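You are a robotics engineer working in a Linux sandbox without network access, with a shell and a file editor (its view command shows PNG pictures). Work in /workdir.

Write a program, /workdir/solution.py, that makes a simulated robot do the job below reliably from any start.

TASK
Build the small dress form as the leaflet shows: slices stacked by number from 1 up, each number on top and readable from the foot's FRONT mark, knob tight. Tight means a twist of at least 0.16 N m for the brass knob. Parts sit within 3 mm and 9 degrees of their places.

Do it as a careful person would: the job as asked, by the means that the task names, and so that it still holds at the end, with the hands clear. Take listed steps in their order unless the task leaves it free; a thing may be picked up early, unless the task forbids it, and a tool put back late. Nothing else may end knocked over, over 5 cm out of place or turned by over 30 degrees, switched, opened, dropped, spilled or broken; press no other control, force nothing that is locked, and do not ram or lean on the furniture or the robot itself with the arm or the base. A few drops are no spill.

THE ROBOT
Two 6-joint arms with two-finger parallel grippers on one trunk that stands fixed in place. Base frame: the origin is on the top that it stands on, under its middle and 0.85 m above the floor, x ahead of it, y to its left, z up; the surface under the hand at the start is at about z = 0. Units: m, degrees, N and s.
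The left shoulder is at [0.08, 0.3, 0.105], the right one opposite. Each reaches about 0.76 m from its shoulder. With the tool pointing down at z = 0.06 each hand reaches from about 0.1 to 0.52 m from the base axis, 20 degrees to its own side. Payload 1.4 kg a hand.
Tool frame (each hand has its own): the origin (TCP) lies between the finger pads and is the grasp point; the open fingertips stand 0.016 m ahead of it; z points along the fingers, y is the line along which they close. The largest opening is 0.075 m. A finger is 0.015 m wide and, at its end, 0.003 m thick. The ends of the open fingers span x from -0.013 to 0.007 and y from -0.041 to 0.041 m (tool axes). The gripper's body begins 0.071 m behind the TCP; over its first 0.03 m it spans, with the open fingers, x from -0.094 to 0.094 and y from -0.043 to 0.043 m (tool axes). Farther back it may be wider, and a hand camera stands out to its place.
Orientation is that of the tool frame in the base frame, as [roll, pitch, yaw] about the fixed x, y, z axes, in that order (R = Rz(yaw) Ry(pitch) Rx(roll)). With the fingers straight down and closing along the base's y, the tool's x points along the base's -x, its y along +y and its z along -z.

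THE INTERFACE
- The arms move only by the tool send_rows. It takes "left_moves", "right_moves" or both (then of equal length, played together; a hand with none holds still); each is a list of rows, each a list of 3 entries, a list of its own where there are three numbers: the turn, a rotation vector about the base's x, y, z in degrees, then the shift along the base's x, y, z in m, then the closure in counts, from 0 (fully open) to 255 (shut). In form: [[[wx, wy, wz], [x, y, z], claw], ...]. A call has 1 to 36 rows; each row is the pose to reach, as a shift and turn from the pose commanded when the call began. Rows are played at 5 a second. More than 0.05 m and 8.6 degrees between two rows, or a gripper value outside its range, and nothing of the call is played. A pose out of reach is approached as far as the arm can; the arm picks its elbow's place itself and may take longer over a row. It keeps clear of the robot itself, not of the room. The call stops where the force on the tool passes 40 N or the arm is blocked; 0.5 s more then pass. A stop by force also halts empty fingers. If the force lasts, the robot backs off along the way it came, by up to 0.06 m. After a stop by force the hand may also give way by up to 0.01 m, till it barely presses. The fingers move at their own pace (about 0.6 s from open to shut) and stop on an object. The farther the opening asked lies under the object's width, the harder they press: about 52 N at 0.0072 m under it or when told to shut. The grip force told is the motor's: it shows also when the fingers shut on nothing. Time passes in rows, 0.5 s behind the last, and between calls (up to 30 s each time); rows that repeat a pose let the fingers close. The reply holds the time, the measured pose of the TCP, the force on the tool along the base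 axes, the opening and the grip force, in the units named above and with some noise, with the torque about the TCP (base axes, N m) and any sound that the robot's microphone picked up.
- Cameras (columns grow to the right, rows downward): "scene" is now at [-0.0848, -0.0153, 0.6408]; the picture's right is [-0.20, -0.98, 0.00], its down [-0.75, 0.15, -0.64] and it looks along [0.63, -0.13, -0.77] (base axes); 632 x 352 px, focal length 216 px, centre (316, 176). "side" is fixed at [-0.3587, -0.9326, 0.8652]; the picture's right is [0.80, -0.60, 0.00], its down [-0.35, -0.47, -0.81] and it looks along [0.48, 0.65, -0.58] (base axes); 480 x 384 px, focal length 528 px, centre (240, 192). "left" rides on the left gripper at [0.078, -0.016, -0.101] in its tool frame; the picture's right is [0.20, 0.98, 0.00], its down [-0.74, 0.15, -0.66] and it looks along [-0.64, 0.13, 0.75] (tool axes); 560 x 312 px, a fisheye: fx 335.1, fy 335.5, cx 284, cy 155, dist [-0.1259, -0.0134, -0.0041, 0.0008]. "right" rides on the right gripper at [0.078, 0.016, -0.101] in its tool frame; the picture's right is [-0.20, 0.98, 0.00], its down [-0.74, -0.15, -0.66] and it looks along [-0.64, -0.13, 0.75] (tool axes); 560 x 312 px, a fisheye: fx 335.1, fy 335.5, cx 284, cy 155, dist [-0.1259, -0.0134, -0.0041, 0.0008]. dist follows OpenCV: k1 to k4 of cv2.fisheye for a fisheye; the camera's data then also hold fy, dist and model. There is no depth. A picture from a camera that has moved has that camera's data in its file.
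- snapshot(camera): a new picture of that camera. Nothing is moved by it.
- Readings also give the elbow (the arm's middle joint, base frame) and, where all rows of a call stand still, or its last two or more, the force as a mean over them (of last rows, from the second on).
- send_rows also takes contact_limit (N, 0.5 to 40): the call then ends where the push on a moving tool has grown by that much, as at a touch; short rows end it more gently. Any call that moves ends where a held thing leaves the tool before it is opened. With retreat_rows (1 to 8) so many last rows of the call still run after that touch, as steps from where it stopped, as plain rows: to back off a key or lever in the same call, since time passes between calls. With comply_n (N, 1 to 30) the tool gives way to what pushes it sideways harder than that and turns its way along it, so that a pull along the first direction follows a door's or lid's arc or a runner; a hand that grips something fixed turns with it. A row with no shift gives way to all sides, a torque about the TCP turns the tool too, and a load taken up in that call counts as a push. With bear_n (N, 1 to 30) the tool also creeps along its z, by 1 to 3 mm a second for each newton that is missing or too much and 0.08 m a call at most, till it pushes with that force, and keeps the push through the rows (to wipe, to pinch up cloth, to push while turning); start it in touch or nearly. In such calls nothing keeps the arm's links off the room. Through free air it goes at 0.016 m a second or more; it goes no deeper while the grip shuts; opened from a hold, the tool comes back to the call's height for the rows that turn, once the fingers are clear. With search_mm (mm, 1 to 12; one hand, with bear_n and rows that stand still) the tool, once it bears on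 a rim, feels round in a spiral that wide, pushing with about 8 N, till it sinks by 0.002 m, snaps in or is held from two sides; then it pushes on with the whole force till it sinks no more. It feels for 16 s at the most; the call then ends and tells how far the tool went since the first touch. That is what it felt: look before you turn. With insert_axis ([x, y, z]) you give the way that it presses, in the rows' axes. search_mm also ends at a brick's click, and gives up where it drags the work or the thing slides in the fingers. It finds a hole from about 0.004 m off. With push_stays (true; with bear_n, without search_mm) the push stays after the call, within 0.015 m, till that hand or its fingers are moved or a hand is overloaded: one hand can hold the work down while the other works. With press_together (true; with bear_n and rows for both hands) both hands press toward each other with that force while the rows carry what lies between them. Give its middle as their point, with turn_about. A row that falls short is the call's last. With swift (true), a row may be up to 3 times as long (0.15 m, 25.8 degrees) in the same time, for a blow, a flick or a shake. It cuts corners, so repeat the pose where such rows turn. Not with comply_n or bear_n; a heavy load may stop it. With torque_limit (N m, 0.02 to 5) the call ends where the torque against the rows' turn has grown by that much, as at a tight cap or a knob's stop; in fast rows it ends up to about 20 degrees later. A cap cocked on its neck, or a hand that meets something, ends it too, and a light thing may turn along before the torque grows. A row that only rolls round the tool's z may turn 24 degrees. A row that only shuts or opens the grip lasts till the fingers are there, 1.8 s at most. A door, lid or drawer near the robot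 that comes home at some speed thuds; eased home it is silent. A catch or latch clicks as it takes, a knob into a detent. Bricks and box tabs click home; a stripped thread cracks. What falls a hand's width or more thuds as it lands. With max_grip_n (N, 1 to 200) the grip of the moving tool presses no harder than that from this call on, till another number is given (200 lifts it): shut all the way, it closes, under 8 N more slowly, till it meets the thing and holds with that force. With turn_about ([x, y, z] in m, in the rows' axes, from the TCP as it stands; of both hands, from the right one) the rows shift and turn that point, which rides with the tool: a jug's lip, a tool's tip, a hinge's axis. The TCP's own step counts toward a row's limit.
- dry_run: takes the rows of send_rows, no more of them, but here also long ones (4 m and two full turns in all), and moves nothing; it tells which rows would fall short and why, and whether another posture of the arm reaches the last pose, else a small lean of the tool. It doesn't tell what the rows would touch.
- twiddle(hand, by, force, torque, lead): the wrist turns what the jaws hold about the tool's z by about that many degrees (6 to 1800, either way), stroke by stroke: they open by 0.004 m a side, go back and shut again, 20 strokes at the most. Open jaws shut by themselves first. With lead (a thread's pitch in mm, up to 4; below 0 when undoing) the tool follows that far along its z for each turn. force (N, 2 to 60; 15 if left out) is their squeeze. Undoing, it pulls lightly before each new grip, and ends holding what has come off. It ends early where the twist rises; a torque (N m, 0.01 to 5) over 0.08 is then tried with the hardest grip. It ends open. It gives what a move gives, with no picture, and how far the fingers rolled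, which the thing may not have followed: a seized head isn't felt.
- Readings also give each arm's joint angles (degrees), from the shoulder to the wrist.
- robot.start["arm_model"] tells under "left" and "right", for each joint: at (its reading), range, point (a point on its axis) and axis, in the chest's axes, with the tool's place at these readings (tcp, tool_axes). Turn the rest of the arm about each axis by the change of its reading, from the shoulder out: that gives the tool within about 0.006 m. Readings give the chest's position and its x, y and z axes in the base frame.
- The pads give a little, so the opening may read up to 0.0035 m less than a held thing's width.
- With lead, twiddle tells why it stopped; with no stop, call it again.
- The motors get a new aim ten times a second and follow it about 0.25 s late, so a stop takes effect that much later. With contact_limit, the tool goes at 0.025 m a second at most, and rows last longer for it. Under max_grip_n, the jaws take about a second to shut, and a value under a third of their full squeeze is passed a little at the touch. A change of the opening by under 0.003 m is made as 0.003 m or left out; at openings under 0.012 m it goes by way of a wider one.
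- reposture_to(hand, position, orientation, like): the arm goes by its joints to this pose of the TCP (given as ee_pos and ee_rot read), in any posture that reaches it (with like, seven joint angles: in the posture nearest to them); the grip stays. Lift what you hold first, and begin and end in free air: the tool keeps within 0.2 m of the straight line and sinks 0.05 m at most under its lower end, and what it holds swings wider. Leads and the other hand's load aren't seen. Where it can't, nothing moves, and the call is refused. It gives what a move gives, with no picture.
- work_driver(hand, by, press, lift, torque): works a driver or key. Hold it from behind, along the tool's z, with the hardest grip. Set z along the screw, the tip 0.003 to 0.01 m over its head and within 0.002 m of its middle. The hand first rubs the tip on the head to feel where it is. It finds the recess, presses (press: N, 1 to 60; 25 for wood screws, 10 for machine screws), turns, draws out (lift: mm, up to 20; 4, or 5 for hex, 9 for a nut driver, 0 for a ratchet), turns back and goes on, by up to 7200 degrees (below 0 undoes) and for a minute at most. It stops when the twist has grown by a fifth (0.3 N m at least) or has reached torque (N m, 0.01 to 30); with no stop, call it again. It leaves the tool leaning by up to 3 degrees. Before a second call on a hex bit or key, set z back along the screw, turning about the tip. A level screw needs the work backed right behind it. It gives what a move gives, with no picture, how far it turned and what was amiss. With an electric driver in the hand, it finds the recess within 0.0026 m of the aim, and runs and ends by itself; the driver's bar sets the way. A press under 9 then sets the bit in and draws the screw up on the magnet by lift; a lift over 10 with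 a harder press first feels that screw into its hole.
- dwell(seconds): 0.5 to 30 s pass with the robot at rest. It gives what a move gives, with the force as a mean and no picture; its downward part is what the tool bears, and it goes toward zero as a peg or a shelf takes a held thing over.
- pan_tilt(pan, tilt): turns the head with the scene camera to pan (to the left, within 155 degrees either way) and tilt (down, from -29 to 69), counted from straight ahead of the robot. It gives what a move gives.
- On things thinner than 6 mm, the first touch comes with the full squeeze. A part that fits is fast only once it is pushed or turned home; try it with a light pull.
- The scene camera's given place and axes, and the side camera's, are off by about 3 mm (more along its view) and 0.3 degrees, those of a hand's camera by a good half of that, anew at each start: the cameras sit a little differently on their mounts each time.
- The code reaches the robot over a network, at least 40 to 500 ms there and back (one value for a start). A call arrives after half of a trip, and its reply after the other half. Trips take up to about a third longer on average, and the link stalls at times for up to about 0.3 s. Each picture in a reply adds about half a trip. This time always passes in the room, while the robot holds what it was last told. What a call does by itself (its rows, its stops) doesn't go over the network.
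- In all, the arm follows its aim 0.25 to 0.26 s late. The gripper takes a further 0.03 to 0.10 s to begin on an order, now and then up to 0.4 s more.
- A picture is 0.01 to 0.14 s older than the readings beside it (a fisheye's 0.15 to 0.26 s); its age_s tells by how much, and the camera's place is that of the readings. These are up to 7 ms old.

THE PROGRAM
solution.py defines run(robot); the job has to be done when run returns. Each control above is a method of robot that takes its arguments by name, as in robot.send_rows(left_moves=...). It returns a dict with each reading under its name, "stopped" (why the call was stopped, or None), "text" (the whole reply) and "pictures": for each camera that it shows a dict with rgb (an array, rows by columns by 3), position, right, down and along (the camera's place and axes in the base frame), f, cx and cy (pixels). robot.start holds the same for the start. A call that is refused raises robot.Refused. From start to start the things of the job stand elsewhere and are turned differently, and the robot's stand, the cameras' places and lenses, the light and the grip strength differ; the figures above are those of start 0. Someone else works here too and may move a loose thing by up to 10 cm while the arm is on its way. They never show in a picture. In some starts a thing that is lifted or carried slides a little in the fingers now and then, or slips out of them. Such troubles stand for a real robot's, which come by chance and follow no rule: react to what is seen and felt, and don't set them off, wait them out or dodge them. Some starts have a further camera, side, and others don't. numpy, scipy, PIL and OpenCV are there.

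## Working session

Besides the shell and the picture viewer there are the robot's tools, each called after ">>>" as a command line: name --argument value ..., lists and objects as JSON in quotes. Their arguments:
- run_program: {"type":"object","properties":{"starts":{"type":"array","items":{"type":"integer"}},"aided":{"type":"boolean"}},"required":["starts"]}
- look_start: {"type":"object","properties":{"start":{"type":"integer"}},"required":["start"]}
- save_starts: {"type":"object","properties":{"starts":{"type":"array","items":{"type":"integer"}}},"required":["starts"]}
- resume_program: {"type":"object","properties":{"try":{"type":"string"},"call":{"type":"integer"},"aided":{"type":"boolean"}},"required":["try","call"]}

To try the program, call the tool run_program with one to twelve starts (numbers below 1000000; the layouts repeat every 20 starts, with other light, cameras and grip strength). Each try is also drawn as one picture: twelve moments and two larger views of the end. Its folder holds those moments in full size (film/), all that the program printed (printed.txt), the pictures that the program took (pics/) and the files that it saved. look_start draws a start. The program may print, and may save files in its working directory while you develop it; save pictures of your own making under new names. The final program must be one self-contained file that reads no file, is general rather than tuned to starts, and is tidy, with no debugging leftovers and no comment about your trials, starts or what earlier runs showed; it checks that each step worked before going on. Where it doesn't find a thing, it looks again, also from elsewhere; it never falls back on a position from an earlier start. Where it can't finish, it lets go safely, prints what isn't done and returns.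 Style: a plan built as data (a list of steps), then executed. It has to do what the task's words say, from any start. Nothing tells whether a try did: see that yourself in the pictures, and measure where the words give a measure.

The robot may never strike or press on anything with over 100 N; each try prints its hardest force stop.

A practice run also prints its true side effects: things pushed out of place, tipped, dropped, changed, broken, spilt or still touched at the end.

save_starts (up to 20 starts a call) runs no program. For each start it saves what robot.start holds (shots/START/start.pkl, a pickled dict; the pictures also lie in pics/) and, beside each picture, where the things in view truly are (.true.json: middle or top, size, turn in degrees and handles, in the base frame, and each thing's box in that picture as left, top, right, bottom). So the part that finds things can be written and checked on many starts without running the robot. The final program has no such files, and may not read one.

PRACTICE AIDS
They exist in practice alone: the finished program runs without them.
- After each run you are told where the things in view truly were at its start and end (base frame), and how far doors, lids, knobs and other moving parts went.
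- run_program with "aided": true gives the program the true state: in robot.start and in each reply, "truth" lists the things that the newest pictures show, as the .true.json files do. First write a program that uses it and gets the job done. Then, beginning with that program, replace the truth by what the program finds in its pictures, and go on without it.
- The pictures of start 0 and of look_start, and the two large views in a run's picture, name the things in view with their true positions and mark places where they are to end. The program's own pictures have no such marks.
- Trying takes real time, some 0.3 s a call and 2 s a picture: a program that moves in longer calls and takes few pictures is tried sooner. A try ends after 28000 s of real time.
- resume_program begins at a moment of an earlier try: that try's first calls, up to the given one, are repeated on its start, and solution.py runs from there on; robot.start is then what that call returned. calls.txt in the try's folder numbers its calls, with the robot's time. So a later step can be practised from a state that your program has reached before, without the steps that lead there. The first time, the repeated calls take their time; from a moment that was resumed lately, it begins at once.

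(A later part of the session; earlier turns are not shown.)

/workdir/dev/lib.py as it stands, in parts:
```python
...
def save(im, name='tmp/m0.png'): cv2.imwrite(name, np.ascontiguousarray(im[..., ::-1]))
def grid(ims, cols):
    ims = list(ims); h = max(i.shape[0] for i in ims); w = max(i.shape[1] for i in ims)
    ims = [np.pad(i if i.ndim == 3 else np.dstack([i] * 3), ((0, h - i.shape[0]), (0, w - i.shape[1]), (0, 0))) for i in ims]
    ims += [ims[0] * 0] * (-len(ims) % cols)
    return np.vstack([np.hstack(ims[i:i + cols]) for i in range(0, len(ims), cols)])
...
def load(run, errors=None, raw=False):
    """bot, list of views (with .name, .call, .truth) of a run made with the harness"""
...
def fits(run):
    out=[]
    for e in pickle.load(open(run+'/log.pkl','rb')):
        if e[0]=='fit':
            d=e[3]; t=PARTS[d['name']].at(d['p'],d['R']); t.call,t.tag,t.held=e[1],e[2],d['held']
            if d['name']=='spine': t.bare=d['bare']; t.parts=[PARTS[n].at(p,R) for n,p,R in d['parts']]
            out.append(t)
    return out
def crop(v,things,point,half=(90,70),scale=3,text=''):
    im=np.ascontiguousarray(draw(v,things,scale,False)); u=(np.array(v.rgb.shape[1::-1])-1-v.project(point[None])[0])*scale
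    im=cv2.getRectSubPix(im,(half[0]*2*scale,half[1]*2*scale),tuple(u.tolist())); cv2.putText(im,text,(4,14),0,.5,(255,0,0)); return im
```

```bash
cd /workdir; cat src/70_building.py; cat dev/e21.py
```

```text
# ---------------------------------------------------------------- building the dress form

SOCKET = 0.028          # depth of the foot's socket
PLAY_ON_STUD = 0.0035   # of a part's hole
LEAN = 57.0             # of a hand that threads: its body then passes beside the spine
KNOB_GRASP = np.array(52.0), 0.017      # lean and depth
STROKE = 80.0           # degrees that the wrist can turn the knob in one go
TWIST = 0.26            # N m to which the knob is tightened
PRESS = 9.0             # N with which the foot is held down meanwhile
TIPS = np.array([0.005, 0.0, 0.016])    # where the fingers touch it, in tool axes
STAGES = np.array([[x, y, 0] for x in (0.15, 0.165, 0.41) for y in (0.03, 0.06, 0.0, 0.09, -0.04)])


class Builder(Bench):
    """The steps of the job. The right hand does all the work on the spine.

    A part taken from above cannot pass down the tall spine. So each is first laid on the knob, which
    serves as a stand until its own turn comes, and is then taken again with a leaning hand.
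    """

    def __init__(self, bot):
        super().__init__(bot)
        self.hand, self.stacked = bot.right, []
        self.offsets = [np.zeros(3)]        # from where the right hand holds parts to where the left camera sees them

    def heading(self):
        """The way along the foot in which the hand points when it works on the spine."""
        return 60 + wrap(yaw_of(self.things["foot"].R) - 60, 180)

    def draw_spine(self):
        """Take the spine out of its block."""
        arm = self.hand
        if "spine" not in self.things:
            self.search("spine")
        self.relook(arm, "foot", self.heading() - 45)
        spine = self.things["spine"]
        azimuth = arm.true.azimuth(spine.p)
        heading = azimuth + wrap(yaw_of(spine.R) - azimuth, 90)
        p, R = spine.bottom() + 0.102 * UP - 0.008 * ahead(heading), tool(heading, 62.0)
        self.reach(arm, p - 0.07 * ahead(heading), R)
        seen = locate(spine, arm.look(), [0.002, 0.002, 0, 0.003, 0.003, 0], ups=[0])
        note("sight", "%.2f" % seen.support, (seen.p - spine.p) * 1e3, thing=seen)
        if seen.support < 0.5:
            self.lost["spine"] = self.things.pop("spine").p
            raise Trouble("the spine has gone from its place")
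        self.things["spine"] = spine.at(seen.p, yawed(heading))
        arm.way_out, p = arm.pose(), p + seen.p - spine.p
        arm.move(p, R, step=0.012, settle=True)
        self.grip(arm, "spine")
        arm.held.bare, arm.way_out = spine.size[2], None
        arm.move(p + 0.03 * UP, R, step=0.005)
        arm.move(p + 0.075 * UP, R, step=0.01)

    def watch_end(self):
        """Let the left camera tell how the held spine stands over the socket; gives by how much that was news."""
        foot, spine = self.things["foot"], self.hand.carried()
        views = [self.peer(self.bot.left, foot.p + 0.02 * UP, heading, [20, 35, 5]) for heading in (-45, -125)]
        pairs = [(locate(foot, view, [0.003, 0.003, 0.003, 0, 0, 0.02]),
                  locate(spine, view, [0.004, 0.004, 0.003, 0.04, 0.04, 0.02], ups=range(-12, 4, 3))) for view in views]
        if max(hole.support for hole, _ in pairs) < 0.6:
            self.lost["foot"] = self.things.pop("foot").p
            raise Trouble("the foot has gone from its place")
        end, top = (foot.p + triangulated(views, foot.p, [seen.bottom() + up * seen.R[:, 2] - hole.p for hole, seen in pairs])
                    for up in (0, 0.08))
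        axes = turn(np.cross(spine.R[:, 2], unit(top - end))) @ spine.R
        self.hand.hold(spine.at(end + spine.size[2] * axes[:, 2], axes))
        note("watch", ["%.2f %.2f" % (a.support, b.support) for a, b in pairs], "end", (end - spine.bottom()) * 1e3, "turn", np.degrees(rotvec(axes @ spine.R.T)), thing=self.hand.carried())
        return np.linalg.norm(end - spine.bottom())

    def plant(self):
        """Tilt the spine so that a corner dips into the foot's socket, slide that to the socket's corner and right it."""
        arm = self.hand
        if "foot" not in self.things:
            self.search("foot")
        if arm.held is None:
            self.draw_spine()
        socket, axes = self.things["foot"].p, yawed(self.heading())

        def pose(bottom, tilt=0.0):
            R = axes @ turn(np.radians(tilt) * np.array([-1, 1, 0]))
            return arm.holding(socket + axes @ bottom / 1e3 + arm.held.size[2] * R[:, 2], R)

        def depth():
            return socket[2] - arm.carried().bottom()[2]

        self.reach(arm, *pose([0, 0, 45]))
        for offset in np.array([[0, 0, 0], [0, 0, -1], [-2, -2, 0], [2, -2, 0], [-2, 2, 0], [2, 2, 0]]):
            for _ in range(3):
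                arm.way_out = pose([0, 0, 45])
                arm.move(*pose([0, 0, 15]), step=0.01, settle=True)
                if self.watch_end() < 0.005:
                    break
            self.park(self.bot.left)
            end, push = arm.held.bottom(), axes @ [0.5, 0.5, -0.5]
            arm.move(*pose(offset + [-2.5, -2.5, 7], 8), step=0.01, settle=True)
            arm.bear(arm.line(*pose(offset + [-2.5, -2.5, -3], 8), 0.001))
            note("   dip", (arm.carried().bottom() - socket) @ axes * 1e3)
            arm.bear(arm.line(*pose(offset + [3, 3, -4], 8), 0.0005), push, end, linger=0)
            note("   slid", (arm.carried().bottom() - socket) @ axes * 1e3)
            arm.bear(arm.line(*pose(offset + [1, 1, -10]), 0.002), push, end)
            note("insert", offset, (arm.carried().bottom() - socket) @ axes * 1e3)
            if depth() > 0.005:
                arm.bear(arm.line(*pose(offset + [0, 0, -SOCKET * 1e3]), 0.001), -0.5 * UP, end)
                note("   depth %.1f" % (depth() * 1e3))
                if depth() > 0.022:
                    break
            arm.bear(arm.line(*pose(offset + [0, 0, 15]), 0.002))
        else:
            raise Trouble("the spine did not go into the socket")
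        self.release(arm)
        self.things["spine"] = SPINE.at(socket + (SPINE.size[2] - SOCKET) * UP, axes)
        self.fixed.add("spine")
        self.withdraw()

    def behind(self, p, R):
        """A pose of the open hand clear of the spine, behind one that is around it."""
        return p - 0.075 * unit(R[:, 2] * [1, 1, 0]) + 0.01 * UP, R

    def withdraw(self):
        self.hand.way_out = self.behind(*self.hand.pose())
        self.back_off(self.hand)

    def find_all(self):
        for part in STACK + [KNOB]:
            if part.name not in self.things:
                self.search(part.name)

    def stage(self, name):
        """The freest place and heading for taking a part off the knob, the present place if that will do."""
        place, swing = combinations(np.arange(len(STAGES)), [15, -10, 40])
        p = STAGES[place.astype(int)]
        heading = self.hand.true.azimuth(p) + swing
        self.park(self.bot.left)
        hand = self.room_at(self.hand, p + 0.036 * UP, tool(heading, LEAN + 0 * swing), width=OPEN, but=["knob", name], floor=-1)[1]
        free = np.minimum(hand, self.gaps(p + 0.01 * UP, but=["knob", name]) - 0.05)
        best = np.argmax(np.minimum(free, 0.012) + 0.008 * (np.linalg.norm((p - self.things["knob"].p)[:, :2], axis=1) < 0.012))
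        return p[best], heading[best]

    def lay_out(self, name):
        """Get a part onto the knob (the knob: onto the bench), turned so that the leaning hand can take it."""
        for _ in range(10):
            if not {name, "knob"} <= set(self.things):
                self.find_all()
            place, heading = self.stage(name)
            part, knob = self.things[name], self.things["knob"]
            yaw = heading + yaw_of(self.things["foot"].R) - self.heading()
            on_knob = part is knob or np.linalg.norm(part.bottom() - knob.p) < 0.012
            if np.linalg.norm(knob.bottom() - place) > 0.012 and (part is knob or not on_knob):
                self.carry("knob", place + knob.size[2] * UP, 0.0)
            elif not on_knob:
                arm = self.arm_for(part.p)
                if self.relook(arm, "knob", arm.true.azimuth(knob.p)):
                    self.carry(name, self.things["knob"].p + part.size[2] * UP, yaw)
            elif part is not knob and abs(wrap(yaw_of(part.R) - yaw, part.period())) > 12:
                self.carry(name, knob.p + part.size[2] * UP, yaw)
            elif self.relook(self.hand, name, heading):
                part = self.things[name]
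                part.R = part.R @ yawed(wrap(yaw_of(part.R) - yaw, part.period()) - yaw_of(part.R) + yaw)
                return
        raise Trouble("the %s could not be laid out" % name)

    def fetch(self, name):
        """Take a part with a leaning hand."""
        self.lay_out(name)
        part = self.things[name]
        grasp = KNOB_GRASP if name == "knob" else (np.array(LEAN), min(part.size[2] + 0.001, 0.015))
        self.take(self.hand, name, grasp_of(part, self.heading() - yaw_of(self.things["foot"].R), *grasp))

    def on_spine(self, level, swing=0.0, aside=(0, 0, 0)):
        """The hand's pose that has the held part's underside at a level above the spine's shoulder."""
        foot, top = self.things["foot"], self.things["spine"].p
        axis = unit(top - foot.p + SOCKET * UP)
        R = turn(np.cross(UP, axis)) @ yawed(swing) @ foot.R
        return self.hand.holding(top + (level + self.hand.held.size[2]) * axis + foot.R @ aside, R)

    def watch_top(self):
        """Let both hands' cameras tell where the spine's top is under the held part; gives how far off it is."""
        spine, part = self.things["spine"], self.hand.carried()
        views = [self.hand.look(), self.peer(self.bot.left, spine.p + 0.012 * UP, -30, [55, 62])]
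        self.hand.mask(views[1])
        seen = locate(part.moved(np.median(self.offsets, 0), np.eye(3)), views[1],
                      [0.001, 0.001, 0.002, 0.01, 0.01, 0.01], (-2, 0, 2), (-2, 0, 2))
        self.offsets.append(seen.p - part.p)
        tops = [locate(spine, view, [0.002, 0.002, 0.002, 0.01, 0.01, 0.03]) for view in views]
        for view in views:
            view.p[2] = spine.p[2]
        miss = triangulated(views, spine.p, np.array([tops[0].p - part.bottom(), tops[1].p - seen.bottom()]) * [1, 1, 0])
        spine.p = np.r_[(part.bottom() + miss)[:2], spine.p[2]]
        note("miss", miss * 1e3, "top", (spine.p - self.things["foot"].p)[:2] * 1e3, "%.2f %.2f %.2f" % (seen.support, tops[0].support, tops[1].support), (seen.p - part.p) * 1e3, thing=part)
        note("spine", thing=spine)
        return np.linalg.norm(miss)

    def thread(self, name, level):
        """Take a part and bring it over the stud, down to a level."""
        arm, foot, spine = self.hand, self.things["foot"], self.things["spine"]
        self.fetch(name)
        spine.p = np.r_[foot.p[:2], spine.p[2]]
        over = self.on_spine(STUD + arm.held.size[1] / 2 + 0.006 - arm.held.size[2] / 2)
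        self.reach(arm, *over)
        self.gauge(arm)
        arm.way_out = over
        for guess in (0, 0, 0.003, -0.003):
            for _ in range(3):
                arm.move(*self.on_spine(STUD + 0.007), step=0.01, settle=True)
                if self.watch_top() < 0.0022:
                    break
            spine.p = spine.p + guess * foot.R[:, 0]
            reached = arm.lower(self.on_spine, np.arange(0.006, level - 0.008, -0.006), 0.005)
            if level < reached < 0.006:
                for aside in (PLAY_ON_STUD, -PLAY_ON_STUD, 0):
                    arm.bear(arm.line(*self.on_spine(0.006, aside=[aside, aside, 0]), 0.001))
                reached = arm.lower(self.on_spine, [-0.005, level - 0.006], 0.005)
            for swing in (4.0, -4.0):
                if level < reached < 0.006:
                    note("   swing", swing)
                    arm.bear(arm.line(*self.on_spine(level - 0.003, swing), 0.002))
                    reached = arm.lower(self.on_spine, [level - 0.006], 0.005)
            if reached < level:
                return
            arm.bear(arm.line(*self.on_spine(STUD + 0.007), 0.003))
        raise Trouble("the %s did not go onto the spine" % name)

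    def seated(self):
        """The next part as it lies when it is stacked."""
        part, foot = STACK[len(self.stacked)], self.things["foot"]
        return part.at(foot.p + sum(other.size[2] for other in self.stacked + [part]) * UP, foot.R)

    def sees_seated(self, part):
        """Whether a part that left the fingers has slid down the spine."""
        self.park(self.bot.left)
        view = self.peer(self.hand, part.p, self.heading() - 20, [45, 35, 57])
        seen = locate(part, view, [0.002, 0.002, 0.002, 0.01, 0.01, 0.03])
        note("seated?", part.name, "%.2f" % seen.support, (seen.p - part.p) * 1e3, thing=seen)
        return seen.support > 0.72

    def stack(self, name):
        """Thread a part onto the spine and slide it down onto the one before."""
        arm, spine, part = self.hand, self.things["spine"], self.seated()
        seat = part.bottom()[2] - spine.p[2]
        if name in self.things or not self.sees_seated(part):
            self.thread(name, -0.005)
            levels = np.linspace(-0.012, seat - 0.01, int(-seat / 0.045) + 2)[1:]
            reached = arm.lower(self.on_spine, levels, 0.012)
            note("   seat %.1f" % ((reached - seat) * 1e3))
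            if reached > seat + 0.005 or arm.width() < part.size[1] - 0.006:
                raise Trouble("the %s stuck on the spine" % name)
            self.release(arm)
            arm.way_out = self.behind(*arm.pose())
        self.things[name] = part
        self.stacked.append(part)
        self.fixed.add(name)
        spine.bare = min(-seat - part.size[2], 0.2)
        spine.parts = [part.moved(-spine.R.T @ np.r_[part.p[:2], spine.p[2]], spine.R.T) for part in self.stacked]
        if arm.way_out is not None:
            self.back_off(arm)

    def set_knob(self):
        """Set the knob on the stud."""
        self.thread("knob", 0.0105)
        self.release(self.hand)
        self.things["knob"] = KNOB.at(self.stacked[-1].p + (KNOB.size[2] + 0.004) * UP, np.eye(3))
        self.fixed.add("knob")
        self.withdraw()

    def at_knob(self, swing=0.0):
        """The hand's pose around the knob on the stud."""
        knob = self.things["knob"]
        p, R = grasp_of(knob, np.array(self.heading() + swing), *KNOB_GRASP)
        return knob.p + p, R

    def arc(self, first, last, step):
        """Joint aims that swing the hand about the knob."""
        swings = np.linspace(first, last, int(abs(last - first) / step) + 2)[1:]
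        return [self.hand.true.solve(*self.at_knob(swing)) for swing in swings]

    def close_in(self):
        """Bring the open hand around the knob."""
        arm = self.hand
        arm.grip(KNOB.gape())
        self.reach(arm, *self.behind(*self.at_knob()))
        arm.way_out = arm.pose()
        arm.move(*self.at_knob(), step=0.012, settle=True)

    def pinch(self):
        if abs(self.hand.grip(0, rows=4) - KNOB.size[1]) > 0.004:
            raise Trouble("the fingers missed the knob")

    def let_go(self):
        self.hand.follow([self.hand.joints()])
        self.hand.grip(KNOB.gape())

    def swing(self):
        return wrap(yaw_of(self.hand.pose()[1] @ self.at_knob()[1].T))

    def steady(self):
        """Hold the foot down with the left fingertips, so that it cannot turn along with the knob."""
        arm, foot = self.bot.left, self.things["foot"]
        self.park(self.hand)
        arm.grip(0.012)
        p, R = grasp_of(foot, *combinations(self.heading() + np.arange(150, 211, 10), [50]), foot.boss)
        p = p + foot.p + 0.41 * foot.size[0] * ahead(self.heading())
        gaps = np.min([self.room_at(arm, p + rise * UP, R, but=["foot"], floor=-1)[1] for rise in (0, 0.015)], 0)
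        p, R = p[np.argmax(gaps)], R[np.argmax(gaps)]
        note("steady", gaps * 1e3)
        way_out = p + 0.015 * UP - 0.03 * R[:, 2], R
        self.reach(arm, *way_out)
        arm.way_out = way_out
        arm.move(p + 0.006 * UP, R, step=0.01)
        arm.bear(arm.line(p, R, 0.002), -0.3 * PRESS * UP, TIPS)
        self.press()
        note("   pressed", (arm.pose()[0] - p) * 1e3, self.bot.reading["left_force"])
        if abs(arm.pose()[0][2] - p[2]) > 0.007:
            raise Trouble("the fingers missed the foot")

    def press(self):
        self.bot.left.bear([self.bot.left.aim], -PRESS * UP, TIPS, linger=0)

    def stroke(self):
        """Turn the knob as far as the wrist goes; True once it is tight."""
        arm = self.hand
        for _ in range(8):
            try:
                arm.follow(self.arc(self.swing(), -STROKE, 3.0), torque_limit=0.1)
                note("   stroke to %.1f" % self.swing(), self.bot.reading["right_moment"], self.bot.reading["right_force"])
                if self.swing() < 2 - STROKE:
                    return False
            except Trouble:
                note("   resists at %.1f" % self.swing(), self.bot.reading["right_moment"])
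                self.press()
            for _ in range(4):
                twist = -arm.wring(-TWIST - 0.12)
                note("   wring %.2f at %.1f" % (twist, self.swing()), self.bot.reading["right_moment"])
                if twist > TWIST:
                    return True
            if self.swing() < 6 - STROKE:
                break
        return False

    def screw(self):
        """Turn the knob on, stroke by stroke, until it is tight."""
        self.steady()
        self.close_in()
        for _ in range(48):
            self.pinch()
            tight = self.stroke()
            self.let_go()
            if tight:
                self.withdraw()
                return self.back_off(self.bot.left)
            self.hand.follow(self.arc(self.swing(), 0.0, 8.0), settle=True)
        raise Trouble("the knob did not get tight")

    def sight(self, parts):
        """Where the left camera sees a pile of parts, from two sides."""
        pile = Pile(parts)
        views = [self.peer(self.bot.left, pile.p - 0.01 * UP, heading, [55, 45, 62]) for heading in (-90, -10)]
        seen = [locate(pile, view, [0.002, 0.002, 0.002, 0.01, 0.01, 0.03]) for view in views]
        for view in views:
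            view.p[2] = pile.p[2]
        note("pile", parts[-1].name, ["%.2f" % s.support for s in seen], [(s.p - pile.p) * 1e3 for s in seen])
        return pile.p + triangulated(views, pile.p, [(guess.p - pile.p) * [1, 1, 0] for guess in seen])

    def straighten(self):
        """Stand the form upright within the socket's play."""
        arm, knob = self.hand, self.things["knob"]
        self.park(arm)
        low = self.sight(self.stacked[:2])
        for _ in range(4):
            lean = (self.sight(self.stacked[-3:]) - low) * [1.25, 1.25, 0]
            note("lean", lean * 1e3)
            if np.linalg.norm(lean) < 0.0015:
                return
            self.park(self.bot.left)
            self.close_in()
            self.pinch()
            knob.p = knob.p - lean
            arm.move(*self.at_knob(), step=0.002, settle=True)
            self.let_go()
            self.withdraw()
            self.park(arm)
        raise Trouble("the form leans")

    def recover(self):
        """Get both hands out of where they are, lay down the part they hold, and park them."""
        for arm in self.bot.arms:
            if arm.held is not None and arm.width() < arm.held.size[1] - 0.006:
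                self.lost[arm.held.name] = arm.pose()[0]
                arm.held, arm.load = None, 0.0
            if arm.held is None:
                arm.grip(arm.width() + 0.016)
            if arm.way_out is not None:
                self.back_off(arm)
        for arm in sorted(self.bot.arms, key=lambda arm: arm.held is not None):
            if arm.held is not None and arm.held.name != "spine":
                self.put(arm, arm.origin)
            if arm.held is None:
                self.park(arm)


PLAN = [("survey", "right"), ("survey", "left"), ("plant",), ("find_all",), *[("stack", part.name) for part in STACK],
        ("set_knob",), ("screw",), ("straighten",), ("recover",)]
_stroke = Builder.stroke
def _stroked(self):
    y0 = TRUTH.setdefault('yaw0', TRUTH['now'][0]['yaw'] if TRUTH['now'] else 0); r = _stroke(self); TRUTH['n'] = TRUTH.get('n', 0) + 1
    if TRUTH['now'] and (r or TRUTH['n'] % 3 == 1):
        self.bot.call('snapshot', camera='scene'); y = truth(0)[1]; truth(1)
        if TRUTH['n'] == 1: TRUTH['yaw0'] = y
        elif abs(wrap(y - y0)) > 20: raise RuntimeError('foot turned')
    return r
Builder.stroke = _stroked
def steps(b, B, first):
    for i, step in list(enumerate(PLAN))[first:]:
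        for attempt in range(4):
            print('STEP', i, step, b.reading['time'])
            try:
                getattr(B, step[0])(*step[1:]); break
            except Trouble as trouble:
                print('TROUBLE #%d' % COUNT[0], trouble); b.call('snapshot', camera='scene'); checkpoint(b, (B, i))
                for again in range(3):
                    try: B.recover(); break
                    except Trouble as trouble: print('TROUBLE in recover #%d' % COUNT[0], trouble)
        else:
            return print('GAVE UP')
        checkpoint(b, (B, i + 1))
    b.call('snapshot', camera='scene')
    print('DONE', b.reading['time'])
def experiment(robot):
    b, (B, i) = restore(robot, '024_start102', 1253)
    b.arms = b.left, b.right; B.lost = {}; B.offsets = [np.zeros(3)]; arm = B.hand
    B.release(arm); B.things['knob'] = KNOB.at(B.stacked[-1].p + (KNOB.size[2] + 0.004) * UP, np.eye(3)); B.fixed.add('knob')
    B.withdraw(); B.park(b.left); B.close_in()
    def look():
        b.call('snapshot', camera='scene'); truth(1); return truth(0)[1]
    def rep(*a): note(*a, 'swing %.1f' % B.swing(), b.reading['right_moment'], b.reading['right_force'], b.reading['right_gripper_width'], b.reading['right_grasp_force'])
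    def probe(torques, times, most=99, tw=0):
        for T in torques:
            for _ in range(times):
                if B.swing() < -STROKE: return tw
                tw = -arm.wring(-T); rep('wring', T, 'twist %.2f' % tw)
            if abs(look() - y0) > most: break
        return tw
    y0 = look(); seated = False
    for n in range(45):
        B.pinch()
        for _ in range(5):
            try:
                arm.follow(B.arc(B.swing(), -STROKE, 3.), torque_limit=.1); rep('stroke', n)
                seated = abs(look() - y0) > 3 or B.swing() > 2.5 - STROKE
                break
            except Trouble:
                rep('stopped', n)
                seated = probe([.2], 3) > .12 or abs(look() - y0) > 3
                if seated or B.swing() < 6 - STROKE: break
        B.let_go(); arm.follow(B.arc(B.swing(), 0., 8.), settle=True)
        if seated: break
    B.pinch(); y0 = look(); probe([.15, .2, .25, .3, .4], 4, 8); B.let_go(); B.withdraw()
    B.relook(arm, 'foot', B.heading() - 45) if False else None
    B.steady(); B.close_in(); B.pinch(); y0 = look(); probe([.2, .3, .4, .5], 5, 10); B.let_go()
    for N in (8, 15):
        arm.follow(B.arc(B.swing(), 0., 8.), settle=True); arm.grip(0, rows=8, max_grip_n=N); rep('grip', N); probe([.2, .3, .4, .5], 3, 10); B.let_go()
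    arm.grip(KNOB.gape(), max_grip_n=200); B.withdraw(); B.back_off(b.left)
    try: B.straighten()
    except Trouble as t: print('TROUBLE', t); B.recover()
    look()
    B.steady(); B.close_in(); B.pinch(); y0 = look(); probe([.7, 1., 1.3], 3, 10); B.let_go(); B.withdraw(); B.back_off(b.left); B.recover(); look()
    print('DONE')
@guarded
def run(robot):
    if robot.start['time'] > 100: return experiment(robot)
    b = Bot(robot); steps(b, Builder(b), 0)
```

```bash
cd /workdir; cat dev/harness.py dev/replay.py dev/lib.py dev/u4.py; ls runs | tail -16
```

```text
# ---- development harness (not part of the final program)
import pickle, time, traceback, os
np.set_printoptions(precision=2, suppress=True, linewidth=220)
_out = open('out.txt', 'w'); LOG = []; TRUTH = {}; COUNT = [0]
_print = print
def print(*a):
    _out.write(' '.join(str(x) for x in a) + '\n'); _out.flush()
_call = Bot.call
def _logged(self, control, **kw):
    r = _call(self, control, **kw); COUNT[0] += 1
    if 'truth' in r: TRUTH['now'] = r['truth']
    if r.get('stopped'): print('   !! stop', COUNT[0], r['stopped'])
    for k in r:
        if k not in TRUTH['keys'] and k not in ('taken', 'truth') and 'joints allow' not in k and 'mean force' not in k: print('   !! note', COUNT[0], k, ':', str(r[k])[:200])
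    LOG.append(('call', COUNT[0], control, {k: v for k, v in r.items() if k not in ('pictures', 'text')}))
    if control == 'snapshot' and kw['camera'] in ('scene', 'side'):
        LOG.append(('fixed', COUNT[0], kw['camera'], {k: v for k, v in r['pictures'][kw['camera']].items() if k != 'rgb'}))
    return r
Bot.call = _logged
_look = Arm.look
def _looked(self, *a, **k):
    v = _look(self, *a, **k)
    LOG.append(('view', COUNT[0], self.name, dict(links=v.joints, width=self.width(), errors=self.errors.copy())))
    return v
Arm.look = _looked
def state(arm, tag=''):
    r = arm.bot.reading; p, R = arm.pose(); pa, Ra = arm.true.forward(arm.aim)
    print(tag, '#%d' % COUNT[0], 't', r['time'], arm.name, 'at', p * 1e3, 'err', (p - pa) * 1e3, np.degrees(rotvec(R @ Ra.T)), 'F', r[arm.name + '_force'], r[arm.name + '_moment'], 'w', r[arm.name + '_gripper_width'], r[arm.name + '_grasp_force'])
def truth(i, tag='', quiet=False):
    t = TRUTH['now'][i]
    if not quiet: print('   truth', tag, t['name'], t['centre'], t['yaw'], t['tilt'])
    return np.array(t['centre']), t['yaw']
class _P(pickle.Pickler):
    def persistent_id(self, o):
        if isinstance(o, type) and globals().get(o.__name__) is o and o.__module__ == __name__: return o.__name__
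class _U(pickle.Unpickler):
    def persistent_load(self, n): return globals()[n]
_follow = Arm.follow
def _followed(self, aims, settle=False, **k):
    _follow(self, aims, settle, **k)
    if settle: LOG.append(('settle', COUNT[0], self.name, dict(aim=self.aim, command=self.command, motors=self.motors(), joints=self.joints(), load=self.load)))
Arm.follow = _followed
def checkpoint(bot, extra=None):
    robot, bot.robot = bot.robot, None
    with open('state%04d.pkl' % COUNT[0], 'wb') as f: _P(f).dump((bot, extra, COUNT[0], LOG[0]))
    bot.robot = robot
    print('== checkpoint', COUNT[0])
def restore(robot, run, call):
    bot, extra, COUNT[0], LOG[0] = _U(open('/workdir/runs/%s/state%04d.pkl' % (run, call), 'rb')).load()
    TRUTH['keys'] = set(LOG[0][1])
    bot.robot = robot
    return bot, extra
def guarded(f):
    def run(robot):
        TRUTH['now'] = robot.start.get('truth'); TRUTH['keys'] = set(robot.start)
        LOG.append(('start', {k: v for k, v in robot.start.items()}))
        try: f(robot)
        except Exception: print(traceback.format_exc())
        finally: pickle.dump(LOG, open('log.pkl', 'wb'))
    return run
CAL = {13: ([0,-0.22,0.31,3.5,-0.72,-4.53,-0.96,1.18,0.02,0.12,-0.21,0.01,17.8,-1.46,-6.51,0.1,-1.09], [0.01,0.5,-0.36,0.38,0.87,-0.13,-1.05,-0.33,-1.19,-0.04,-0.19,0.01,2.06,2.73,-2.28,0.1,-1.1]),
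       10: ([0.01,0.37,-0.65,-1.56,1.43,0.68,1.78,-1.34,-3.52,0.11,-0.22,0.04,-7.27,-3.44,-2.74,0.1,-1.1], [0.01,0.36,-0.17,0.19,2.02,0.81,0.35,2.07,-4.16,0.04,-0.19,-0.07,1.99,5.3,-2.24,0.1,-1.1])}
def calibrated(robot):
    b = Bot(robot); n = 13 if robot.start['truth'][0]['yaw'] == -84 else 10
    for a, e in zip((b.left, b.right), CAL[n]): a.correct(np.array(e, float))
    return b
NAMES = ['foot', 'spine', 'column', 'hem'] + ['slice %d' % i for i in range(1, 13)]
def note(*a, thing=None, held=None):
    print('#%d' % COUNT[0], *a)
    t = thing if thing is not None else held
    if t is not None: LOG.append(('fit', COUNT[0], a[0], dict(name=t.name, p=t.p, R=t.R, held=held is not None, bare=getattr(t, 'bare', 0), parts=[(x.name, x.p, x.R) for x in getattr(t, 'parts', ())])))
# replays logged replies through the sources (SRC=tmp/src_NNN)
import lib
from lib import *
from lib import _U
class End(Exception): pass
class Replay:
    def __init__(s, run, count, last):
        L = pickle.load(open('runs/%s/log.pkl' % run, 'rb')); s.start = L[0][1]; s.calls = {e[1]: e for e in L if e[0] == 'call'}; s.n, s.last = count, last
        fs = sorted([f for f in glob.glob('runs/%s/pics/*.png' % run) if not os.path.basename(f).startswith('000')], key=lambda f: int(os.path.basename(f).split('_')[0]))
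        snaps = [n for n in sorted(s.calls) if s.calls[n][2] == 'snapshot']; s.files = dict(zip(snaps, fs[len(fs) - len(snaps):])); s.args = {}; s.truth = None
    def __getattr__(s, control):
        def f(**kw):
            s.n += 1
            while s.n in s.calls and s.calls[s.n][2] == 'snapshot' and 'scene' in s.files[s.n] and kw.get('camera') != 'scene': s.n += 1
            if s.n > s.last: raise End()
            e = s.calls[s.n]; assert e[2] == control, (s.n, e[2], control); r = dict(e[3]); s.args[s.n] = kw; s.truth = r.get('truth', s.truth)
            if control == 'snapshot': r['pictures'] = {kw['camera']: dict(s.start['pictures'][kw['camera']], rgb=np.array(Image.open(s.files[s.n]).convert('RGB')))}
            return r
        return f
def replay(run, call, last, step=None, recover=False):
    bot, (B, i), n, _ = _U(open('runs/%s/state%04d.pkl' % (run, call), 'rb')).load()
    bot.robot = Replay(run, n, last); lib.note = lambda *a, **k: None if os.environ.get('Q') else print('#%d' % bot.robot.n, *a)
    def go():
        try:
            if recover: B.recover()
            for st in PLAN[i:]: getattr(B, st[0])(*st[1:])
        except End: pass
        except Trouble as t: print('TROUBLE', t)
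    return bot, B, go
def scene(run, call):
    R = Replay(run, 0, 0); n = min((k for k in R.files if 'scene' in R.files[k] and k >= call)); return np.array(Image.open(R.files[n]).convert('RGB'))
# loads the program's sources for offline work
import pickle, glob, sys, json, os
import numpy as np
np.set_printoptions(precision=2, suppress=True, linewidth=220)
for _f in sorted(glob.glob('/workdir/%s/*.py' % os.environ.get('SRC', 'src'))):
    exec(compile(open(_f).read(), _f, 'exec'), globals())
class FakeRobot:
    def __init__(s, start): s.start = start
def fakebot(n):
    return Bot(FakeRobot(pickle.load(open('/workdir/shots/%d/start.pkl' % n, 'rb'))))
def plot(x, y, xl, yl, size=(560, 260), hl=(), title='', colour=(0, 0, 200), im=None):
    if im is None: im = np.full((size[1], size[0], 3), 255, np.uint8)
    u = lambda a: ((np.asarray(a, float) - xl[0]) / (xl[1] - xl[0]) * size[0]).astype(int)
    v = lambda a: ((yl[1] - np.asarray(a, float)) / (yl[1] - yl[0]) * size[1]).astype(int)
    for z in hl: cv2.line(im, (0, int(v(z))), (size[0], int(v(z))), (255, 0, 0), 1)
    for a, b in zip(u(x), v(y)): cv2.circle(im, (int(a), int(b)), 1, colour, -1)
    cv2.putText(im, title, (4, 14), 0, .45, (0, 0, 0)); cv2.rectangle(im, (0, 0), (size[0] - 1, size[1] - 1), (0, 0, 0))
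    return im
def save(im, name='tmp/m0.png'): cv2.imwrite(name, np.ascontiguousarray(im[..., ::-1]))
def grid(ims, cols):
    ims = list(ims); h = max(i.shape[0] for i in ims); w = max(i.shape[1] for i in ims)
    ims = [np.pad(i if i.ndim == 3 else np.dstack([i] * 3), ((0, h - i.shape[0]), (0, w - i.shape[1]), (0, 0))) for i in ims]
    ims += [ims[0] * 0] * (-len(ims) % cols)
    return np.vstack([np.hstack(ims[i:i + cols]) for i in range(0, len(ims), cols)])
from PIL import Image
def load(run, errors=None, raw=False):
    """bot, list of views (with .name, .call, .truth) of a run made with the harness"""
    L = pickle.load(open(run + '/log.pkl', 'rb')); b = Bot(FakeRobot(L[0][1]))
    fs = sorted([f for f in glob.glob(run + '/pics/*.png') if not os.path.basename(f).startswith('000') and 'scene' not in f], key=lambda f: int(os.path.basename(f).split('_')[0]))
    fs = [f for f in fs if 'side' not in f]; fs = fs[len(fs) - sum(e[0] == 'view' for e in L):]
    V = []; tr = L[0][1].get('truth')
    for e in L[1:]:
        if e[0] == 'call': tr = e[3].get('truth', tr)
        if e[0] == 'view':
            f = fs[len(V)]; assert e[2] in f
            a = getattr(b, e[2]); a.correct((e[3]['errors'] if len(e[3]['errors']) > 12 and not raw else ERROR_MEAN) if errors is None else errors[e[2]])
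            v = View(dict(L[0][1]['pictures'][e[2]], rgb=np.array(Image.open(f).convert('RGB'))))
            a.placed(v, e[3]['links'], e[3]['width']); v.name, v.call, v.truth, v.width, v.file = e[2], e[1], tr, e[3]['width'], f
            V.append(v)
    return b, V
def draw(v, things=(), scale=2, mask=True):
    im = cv2.resize(v.rgb, None, fx=scale, fy=scale, interpolation=cv2.INTER_CUBIC)
    if mask:
        cs = cv2.findContours(cv2.resize(v.free, None, fx=scale, fy=scale, interpolation=0), cv2.RETR_LIST, 1)[0]; cv2.drawContours(im, cs, -1, (255, 255, 0), 1)
    for t in things:
        P, _, s = t.outline(v.p); s = s & v.sees(P)
        for u in (v.project(P[s]) + .5) * scale - .5: cv2.circle(im, tuple((u * 8).round().astype(int).tolist()), 8, (0, 255, 0), -1, cv2.LINE_AA, 3)
    return im[::-1, ::-1] if v.dist is not None else im
def note(*a,**k): print(*a)
class _U(pickle.Unpickler):
    def persistent_load(self, n): return globals()[n]
def state(run, call):
    bot, extra, _, _ = _U(open('/workdir/runs/%s/state%04d.pkl' % (run, call), 'rb')).load()
    return bot, extra[0]
PARTS={t.name:t for t in STACK+[KNOB,FOOT,SPINE]}
def fits(run):
    out=[]
    for e in pickle.load(open(run+'/log.pkl','rb')):
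        if e[0]=='fit':
            d=e[3]; t=PARTS[d['name']].at(d['p'],d['R']); t.call,t.tag,t.held=e[1],e[2],d['held']
            if d['name']=='spine': t.bare=d['bare']; t.parts=[PARTS[n].at(p,R) for n,p,R in d['parts']]
            out.append(t)
    return out
def crop(v,things,point,half=(90,70),scale=3,text=''):
    im=np.ascontiguousarray(draw(v,things,scale,False)); u=(np.array(v.rgb.shape[1::-1])-1-v.project(point[None])[0])*scale
    im=cv2.getRectSubPix(im,(half[0]*2*scale,half[1]*2*scale),tuple(u.tolist())); cv2.putText(im,text,(4,14),0,.5,(255,0,0)); return im
# truth of chosen things per call: run first last index...
from lib import *
run,a,b=sys.argv[1],int(sys.argv[2]),int(sys.argv[3]); idx=[int(x) for x in sys.argv[4:]]
for e in pickle.load(open('runs/%s/log.pkl'%run,'rb')):
    if e[0]=='call' and a<=e[1]<=b:
        r=e[3]; print(e[1],e[2][:4],r.get('time'),'L',np.round(np.array(r.get('left_ee_pos',[0]))*1e3).astype(int),'R',np.round(np.array(r.get('right_ee_pos',[0]))*1e3).astype(int),'w',r.get('left_gripper_width'),r.get('right_gripper_width'),[(np.round(np.array(r['truth'][i]['centre'])*1e3).astype(int).tolist(),r['truth'][i]['yaw'],r['truth'][i]['tilt']) for i in idx if 'truth' in r and len(r['truth'])>i], r.get('heard',''))
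024_start116
024_start118
024_start13
025_start120
025_start121
025_start122
025_start125
025_start126
025_start127
025_start131
025_start134
025_start135
025_start136
025_start137
025_start138
026_start102
```

```bash
cd /workdir; for s in 126 131; do echo "=== $s"; n=$(grep -n TROUBLE runs/025_start$s/out.txt | head -1 | cut -d: -f1); sed -n "$((n-8)),\$p" runs/025_start$s/out.txt | cut -c1-210 | head -75; done
```

```text
=== 126
#918 relook slice 13 0.92 [394.78 283.83  20.95] -90.7 by [ 0.52 -0.52  0.04]
#921    trim [-0.15 -1.43  2.04]
#922    trim [0.43 0.33 1.31]
#923 at slice 13 [0.05 0.36 0.12]
#924 grip slice 13 0.0325 [-0.27 -1.05  6.12]
   !! stop 926 stopped in row 12 (left hand): the held thing left the tool; the commanded pose is now the measured one
   !! note 926 heard : thud
   !! note 926 stopped in row 12 (left hand) : the held thing left the tool; the commanded pose is now the measured one
TROUBLE #926 the left arm was stopped
== checkpoint 927
STEP 18 ('stack', 'slice 13') 2908.0
#932 seated? slice 13 0.46 [3.85 0.36 2.35]
#946 found {'knob': 0.73}
#960 found {'knob': 0.72}
#973 found {'slice 13': 0.78}
#977 relook knob 0.82 [149.39  32.46  25.33] -0.6 by [-0.32 -1.01 -0.54]
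#977 carry slice 13 left merit 8.0 heading -107 lean 0 roll 1 to yaw -89
#980 relook slice 13 0.80 [418.97  62.64  10.92] -107.1 by [-1.45 -1.98  0.67]
#984 relook knob 0.76 [149.52  32.53  24.7 ] -0.6 by [ 0.13  0.07 -0.62]
#984 carry slice 13 left merit 8.0 heading 73 lean -0 roll -1 to yaw -89
#988 relook slice 13 0.98 [422.67  65.14  11.57] 73.2 by [3.71 2.51 0.64]
#992 relook knob 0.79 [149.52  32.13  24.53] -0.6 by [ 0.   -0.4  -0.17]
#992 carry slice 13 left merit 8.0 heading -107 lean 0 roll 1 to yaw -89
#995 relook slice 13 0.83 [420.63  63.52  11.51] -106.9 by [-2.04 -1.62 -0.06]
#999 relook knob 0.76 [150.56  32.47  23.37] -0.6 by [ 1.03  0.35 -1.16]
#999 carry slice 13 left merit 8.0 heading 73 lean -0 roll -1 to yaw -89
#1003 relook slice 13 1.00 [421.91  65.11  11.69] 73.1 by [1.29 1.59 0.18]
#1007 relook knob 0.78 [150.31  32.89  24.6 ] -0.6 by [-0.25  0.41  1.23]
#1007 carry slice 13 left merit 8.0 heading -107 lean 0 roll 1 to yaw -89
#1010 relook slice 13 0.80 [420.3   64.62  11.52] -106.7 by [-1.61 -0.49 -0.17]
#1014 relook knob 0.81 [150.13  32.87  24.96] -0.6 by [-0.18 -0.02  0.36]
#1014 carry slice 13 left merit 8.0 heading 73 lean -0 roll -1 to yaw -89
#1017 relook slice 13 0.98 [421.56  65.16  11.39] 73.1 by [ 1.26  0.54 -0.13]
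#1021 relook knob 0.78 [149.89  32.09  24.16] -0.6 by [-0.24 -0.78 -0.8 ]
#1021 carry slice 13 left merit 8.0 heading -107 lean 0 roll 1 to yaw -89
#1024 relook slice 13 0.75 [421.6   62.96  12.11] -106.9 by [ 0.04 -2.2   0.72]
#1028 relook knob 0.84 [148.95  32.    24.76] -0.6 by [-0.95 -0.09  0.6 ]
#1028 carry slice 13 left merit 8.0 heading 73 lean -0 roll -1 to yaw -89
#1032 relook slice 13 1.00 [422.56  66.01  11.77] 73.3 by [ 0.96  3.05 -0.34]
#1036 relook knob 0.75 [149.88  32.14  23.88] -0.6 by [ 0.93  0.14 -0.89]
#1036 carry slice 13 left merit 8.0 heading -107 lean 0 roll 1 to yaw -89
#1039 relook slice 13 0.78 [420.27  64.56  12.05] -107.0 by [-2.28 -1.45  0.28]
#1043 relook knob 0.82 [149.9   32.34  23.71] -0.6 by [ 0.03  0.2  -0.17]
#1043 carry slice 13 left merit 8.0 heading 73 lean -0 roll -1 to yaw -89
#1047 relook slice 13 1.00 [423.04  65.38  11.4 ] 73.2 by [ 2.76  0.82 -0.65]
TROUBLE #1047 the slice 13 could not be laid out
== checkpoint 1048
STEP 18 ('stack', 'slice 13') 3245.1
#1054 relook knob 0.76 [148.95  32.38  24.71] -0.6 by [-0.96  0.04  1.  ]
#1054 carry slice 13 left merit 8.0 heading -107 lean 0 roll 1 to yaw -89
#1057 relook slice 13 0.86 [420.37  64.31  11.54] -106.9 by [-2.67 -1.07  0.13]
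#1061 relook knob 0.78 [149.8   32.45  24.35] -0.6 by [ 0.86  0.06 -0.36]
#1061 carry slice 13 left merit 8.0 heading 73 lean -0 roll -1 to yaw -89
#1064 relook slice 13 0.98 [422.21  64.23  11.61] 73.1 by [ 1.84 -0.08  0.07]
#1068 relook knob 0.73 [150.03  32.13  23.82] -0.6 by [ 0.23 -0.32 -0.53]
#1068 carry slice 13 left merit 8.0 heading -107 lean 0 roll 1 to yaw -89
#1071 relook slice 13 0.75 [420.    63.83  11.12] -106.9 by [-2.21 -0.4  -0.49]
#1075 relook knob 0.84 [149.99  31.78  24.36] -0.6 by [-0.04 -0.36  0.55]
#1075 carry slice 13 left merit 8.0 heading 73 lean -0 roll -1 to yaw -89
#1079 relook slice 13 0.97 [422.41  65.82  11.65] 73.1 by [2.41 1.99 0.54]
#1083 relook knob 0.78 [149.69  31.65  24.14] -0.6 by [-0.3  -0.13 -0.22]
#1083 carry slice 13 left merit 8.0 heading -107 lean 0 roll 1 to yaw -89
#1086 relook slice 13 0.80 [418.91  62.9   11.09] -106.9 by [-3.51 -2.92 -0.56]
#1090 relook knob 0.79 [150.24  32.56  24.31] -0.6 by [0.55 0.91 0.17]
#1090 carry slice 13 left merit 8.0 heading 73 lean -0 roll -1 to yaw -89
#1093 relook slice 13 1.00 [422.45  65.89  11.23] 73.0 by [3.55 2.99 0.14]
#1097 relook knob 0.85 [150.21  32.45  24.81] -0.6 by [-0.04 -0.1   0.5 ]
#1097 carry slice 13 left merit 8.0 heading -107 lean 0 roll 1 to yaw -89
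#1100 relook slice 13 0.83 [420.12  63.32  11.04] -106.7 by [-2.34 -2.56 -0.19]
#1104 relook knob 0.84 [150.19  32.61  24.65] -0.6 by [-0.02  0.16 -0.17]
#1104 carry slice 13 left merit 8.0 heading 73 lean -0 roll -1 to yaw -89
#1108 relook slice 13 0.98 [422.59  65.08  11.54] 73.2 by [2.47 1.75 0.5 ]
#1112 relook knob 0.85 [149.4   32.02  24.72] -0.6 by [-0.79 -0.59  0.07]
#1112 carry slice 13 left merit 8.0 heading -107 lean 0 roll 1 to yaw -89
#1115 relook slice 13 0.86 [420.86  63.52  11.38] -106.8 by [-1.73 -1.56 -0.17]
=== 131
STEP 4 ('stack', 'column') 347.8
#151 carry knob right merit 8.0 heading 51 lean 0 roll 0 to yaw 0
#154 relook knob 0.89 [ 388.82 -356.4    30.08] -8.9 by [ 0.31  0.06 -0.28]
#157    trim [0.22 0.39 2.12]
#158 at knob [ 0.72 -0.94  0.36]
#159 grip knob 0.0288 [-0.54  1.08  0.36]
   !! stop 160 stopped in row 6 (right hand): the held thing left the tool; the commanded pose is now the measured one
   !! note 160 stopped in row 6 (right hand) : the held thing left the tool; the commanded pose is now the measured one
TROUBLE #160 the right arm was stopped
== checkpoint 161
STEP 4 ('stack', 'column') 377.2
#177 found {'neck': 0.84, 'hem': 0.76, 'cap': 0.76, 'slice 11': 0.69, 'knob': 0.57}
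#177 carry knob right merit 8.0 heading 52 lean -0 roll 0 to yaw 0
#180 relook knob 0.83 [ 392.29 -355.98   30.46] -8.2 by [ 0.58  0.98 -0.9 ]
#183    trim [1.19 0.84 1.75]
#184 at knob [ 0.31  0.42 -0.09]
#185 grip knob 0.0288 [ 0.36  0.36 -0.1 ]
#188    trim [0.07 0.97 2.92]
#190    lower -4.0 behind 5.3 [0.01 0.24]
#192 put knob [0.   0.24 1.27]
#196 relook knob 0.78 [149.27  29.05  24.59] -0.0 by [-0.74 -1.19  1.09]
#196 carry column right merit 8.0 heading 122 lean 0 roll 0 to yaw -88
#199 relook column 0.93 [ 416.85 -212.57   35.34] 45.1 by [-0.57  1.3  -1.57]
#202 at column [-0.45  0.02  1.18]
#203 grip column 0.0307 [ 0.17 -0.29  1.28]
#207    trim [0.11 0.97 1.03]
#209    lower -4.0 behind 2.7 [0.45 0.61]
#210    lower -8.0 behind 6.2 [-0.09  0.62]
#212 put column [-0.08  0.62 -1.77]
#216 relook column 0.93 [148.78  30.59  53.53] -86.3 by [-0.4   0.92 -1.06]
#219    trim [-0.82 -0.65 -0.97]
#220 at column [ 0.08  0.12 -0.24]
#221 grip column 0.0307 [-4.05  0.23  5.25]
#224 gauge column 0.68 [-0.32  0.11  1.39]
#225    trim [-0.59  1.71  0.49]
#229 miss [0.31 0.18 0.  ] top [0.16 0.13] 0.98 0.88 0.81 [-1.35 -2.06 -0.06]
#229 spine
#230    lower 6.0 behind -1.2 [-1.2  -1.09]
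#231    lower 0.0 behind -0.7 [ 0.13 -0.72]
#232    lower -6.0 behind -0.5 [-0.43 -0.98]
#233    lower -12.0 behind -0.4 [-0.93 -1.39]
#234    lower -49.2 behind -0.4 [ 0.3  -1.61]
#235    lower -86.3 behind -0.1 [ 0.37 -1.13]
#236    lower -123.5 behind 0.9 [ 0.01 -1.58]
#237    lower -160.7 behind 1.0 [-0.27 -1.4 ]
#238    lower -197.8 behind 0.8 [-0.96 -1.19]
#239    lower -235.0 behind 11.8 [-0.81  0.1 ]
#239    seat 1.8
== checkpoint 242
STEP 5 ('stack', 'hem') 595.3
#246 relook knob 0.71 [149.78  29.65  25.24] -0.0 by [0.52 0.6  0.64]
#246 carry hem right merit 8.0 heading -90 lean 0 roll 0 to yaw -88
#250 relook hem 0.98 [ 303.63 -347.05   16.68] 89.3 by [-0.06 -1.14 -0.38]
#253 at hem [0.33 0.16 0.55]
#254 grip hem 0.0577 [-0.14 -0.45  9.56]
#258    trim [0.22 0.86 1.97]
#260    lower -4.0 behind 3.0 [ 0.27 -0.23]
#262 put hem [ 0.29 -0.19 -0.96]
#266 relook hem 0.95 [150.62  29.23  31.45] -87.5 by [ 0.55 -0.23 -2.79]
#269 at hem [-0.13  0.73  0.82]
#270 grip hem 0.0577 [1.24 0.18 8.07]
#273 gauge hem 0.76 [0.   0.03 2.58]
#277 miss [ 3.1  -1.64  0.  ] top [ 2.15 -0.95] 0.91 0.88 0.87 [-1.98 -1.    0.13]
#277 spine
#281 miss [-1.88 -0.03  0.  ] top [ 1.08 -0.31] 0.93 0.79 0.90 [-1.22 -0.76 -0.11]
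#281 spine
#282    lower 6.0 behind 0.3 [ 1.19 -0.94]
#283    lower 0.0 behind -0.9 [-0.03 -0.93]
#284    lower -6.0 behind -0.4 [ 0.72 -0.5 ]
#285    lower -12.0 behind -0.3 [ 0.8  -1.34]
#286    lower -50.6 behind -2.0 [ 0.36 -1.07]
#287    lower -89.2 behind -1.2 [-0.15 -1.89]
#288    lower -127.8 behind -0.1 [ 0.07 -1.3 ]
#289    lower -166.4 behind 2.2 [ 0.59 -0.79]
#290    lower -205.0 behind 12.2 [-0.06  0.75]
```

```bash
cd /workdir; cat > dev/w1.py <<'E'
# crops of logged fits: run name first last
from lib import *
run,name,a,b_=sys.argv[1],sys.argv[2],int(sys.argv[3]),int(sys.argv[4])
b,V=load('runs/'+run); F=[t for t in fits('runs/'+run) if t.name==name and a<=t.call<=b_]
ims=[]
for t in F[:int(sys.argv[5]) if len(sys.argv)>5 else 6]:
    v=[v for v in V if v.call<=t.call][-1]; ims.append(crop(v,[t],t.p,(130,90),2,'%s #%d'%(t.tag,t.call)))
save(grid(ims,3))
E
python dev/w1.py 025_start126 "slice 13" 915 1004; grep -n "TROUBLE\|!! stop" runs/025_start131/out.txt; sed -n '/^STEP 19/,$p' runs/025_start131/out.txt | cut -c1-200 | head -50
```

```text
33:   !! stop 160 stopped in row 6 (right hand): the held thing left the tool; the commanded pose is now the measured one
35:TROUBLE #160 the right arm was stopped
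491:TROUBLE #999 the fingers did not get around the neck
498:TROUBLE #1014 the fingers did not get around the neck
505:TROUBLE #1029 the fingers did not get around the neck
512:TROUBLE #1044 the fingers did not get around the neck
STEP 19 ('stack', 'neck') 2778.4
#992 relook knob 0.78 [148.52  28.9   25.05] -0.0 by [-0.57 -1.57 -0.04]
#992 carry neck right merit -11.4 heading -107 lean 42 roll 0 to yaw -178
#996 relook neck 0.86 [ 351.63 -456.98   26.71] -1.6 by [-1.44 -2.43 -2.39]
#999 at neck [ 1.31 -3.19 11.13]
TROUBLE #999 the fingers did not get around the neck
== checkpoint 1000
STEP 19 ('stack', 'neck') 2825.1
#1007 relook knob 0.82 [149.64  29.92  25.03] 0.0 by [ 1.12  1.02 -0.02]
#1007 carry neck right merit -9.1 heading -107 lean 42 roll 0 to yaw -178
#1011 relook neck 0.85 [ 351.94 -457.21   26.4 ] -1.4 by [ 0.3  -0.23 -0.31]
#1014 at neck [-1.   -2.79 11.25]
TROUBLE #1014 the fingers did not get around the neck
== checkpoint 1015
STEP 19 ('stack', 'neck') 2867.7
#1022 relook knob 0.80 [149.01  30.14  24.73] 0.0 by [-0.63  0.21 -0.3 ]
#1022 carry neck right merit -9.0 heading -106 lean 42 roll 0 to yaw -178
#1026 relook neck 0.83 [ 352.56 -457.14   26.26] -1.4 by [ 0.62  0.08 -0.14]
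#1029 at neck [ 1.73 -3.1  10.83]
TROUBLE #1029 the fingers did not get around the neck
== checkpoint 1030
STEP 19 ('stack', 'neck') 2911.0
#1037 relook knob 0.83 [149.35  30.09  25.26] 0.0 by [ 0.35 -0.04  0.52]
#1037 carry neck right merit -9.3 heading -106 lean 42 roll 0 to yaw -178
#1041 relook neck 0.85 [ 351.42 -455.91   27.02] -0.6 by [-1.13  1.23  0.76]
#1044 at neck [ 2.12 -4.73 10.14]
TROUBLE #1044 the fingers did not get around the neck
== checkpoint 1045
GAVE UP
```

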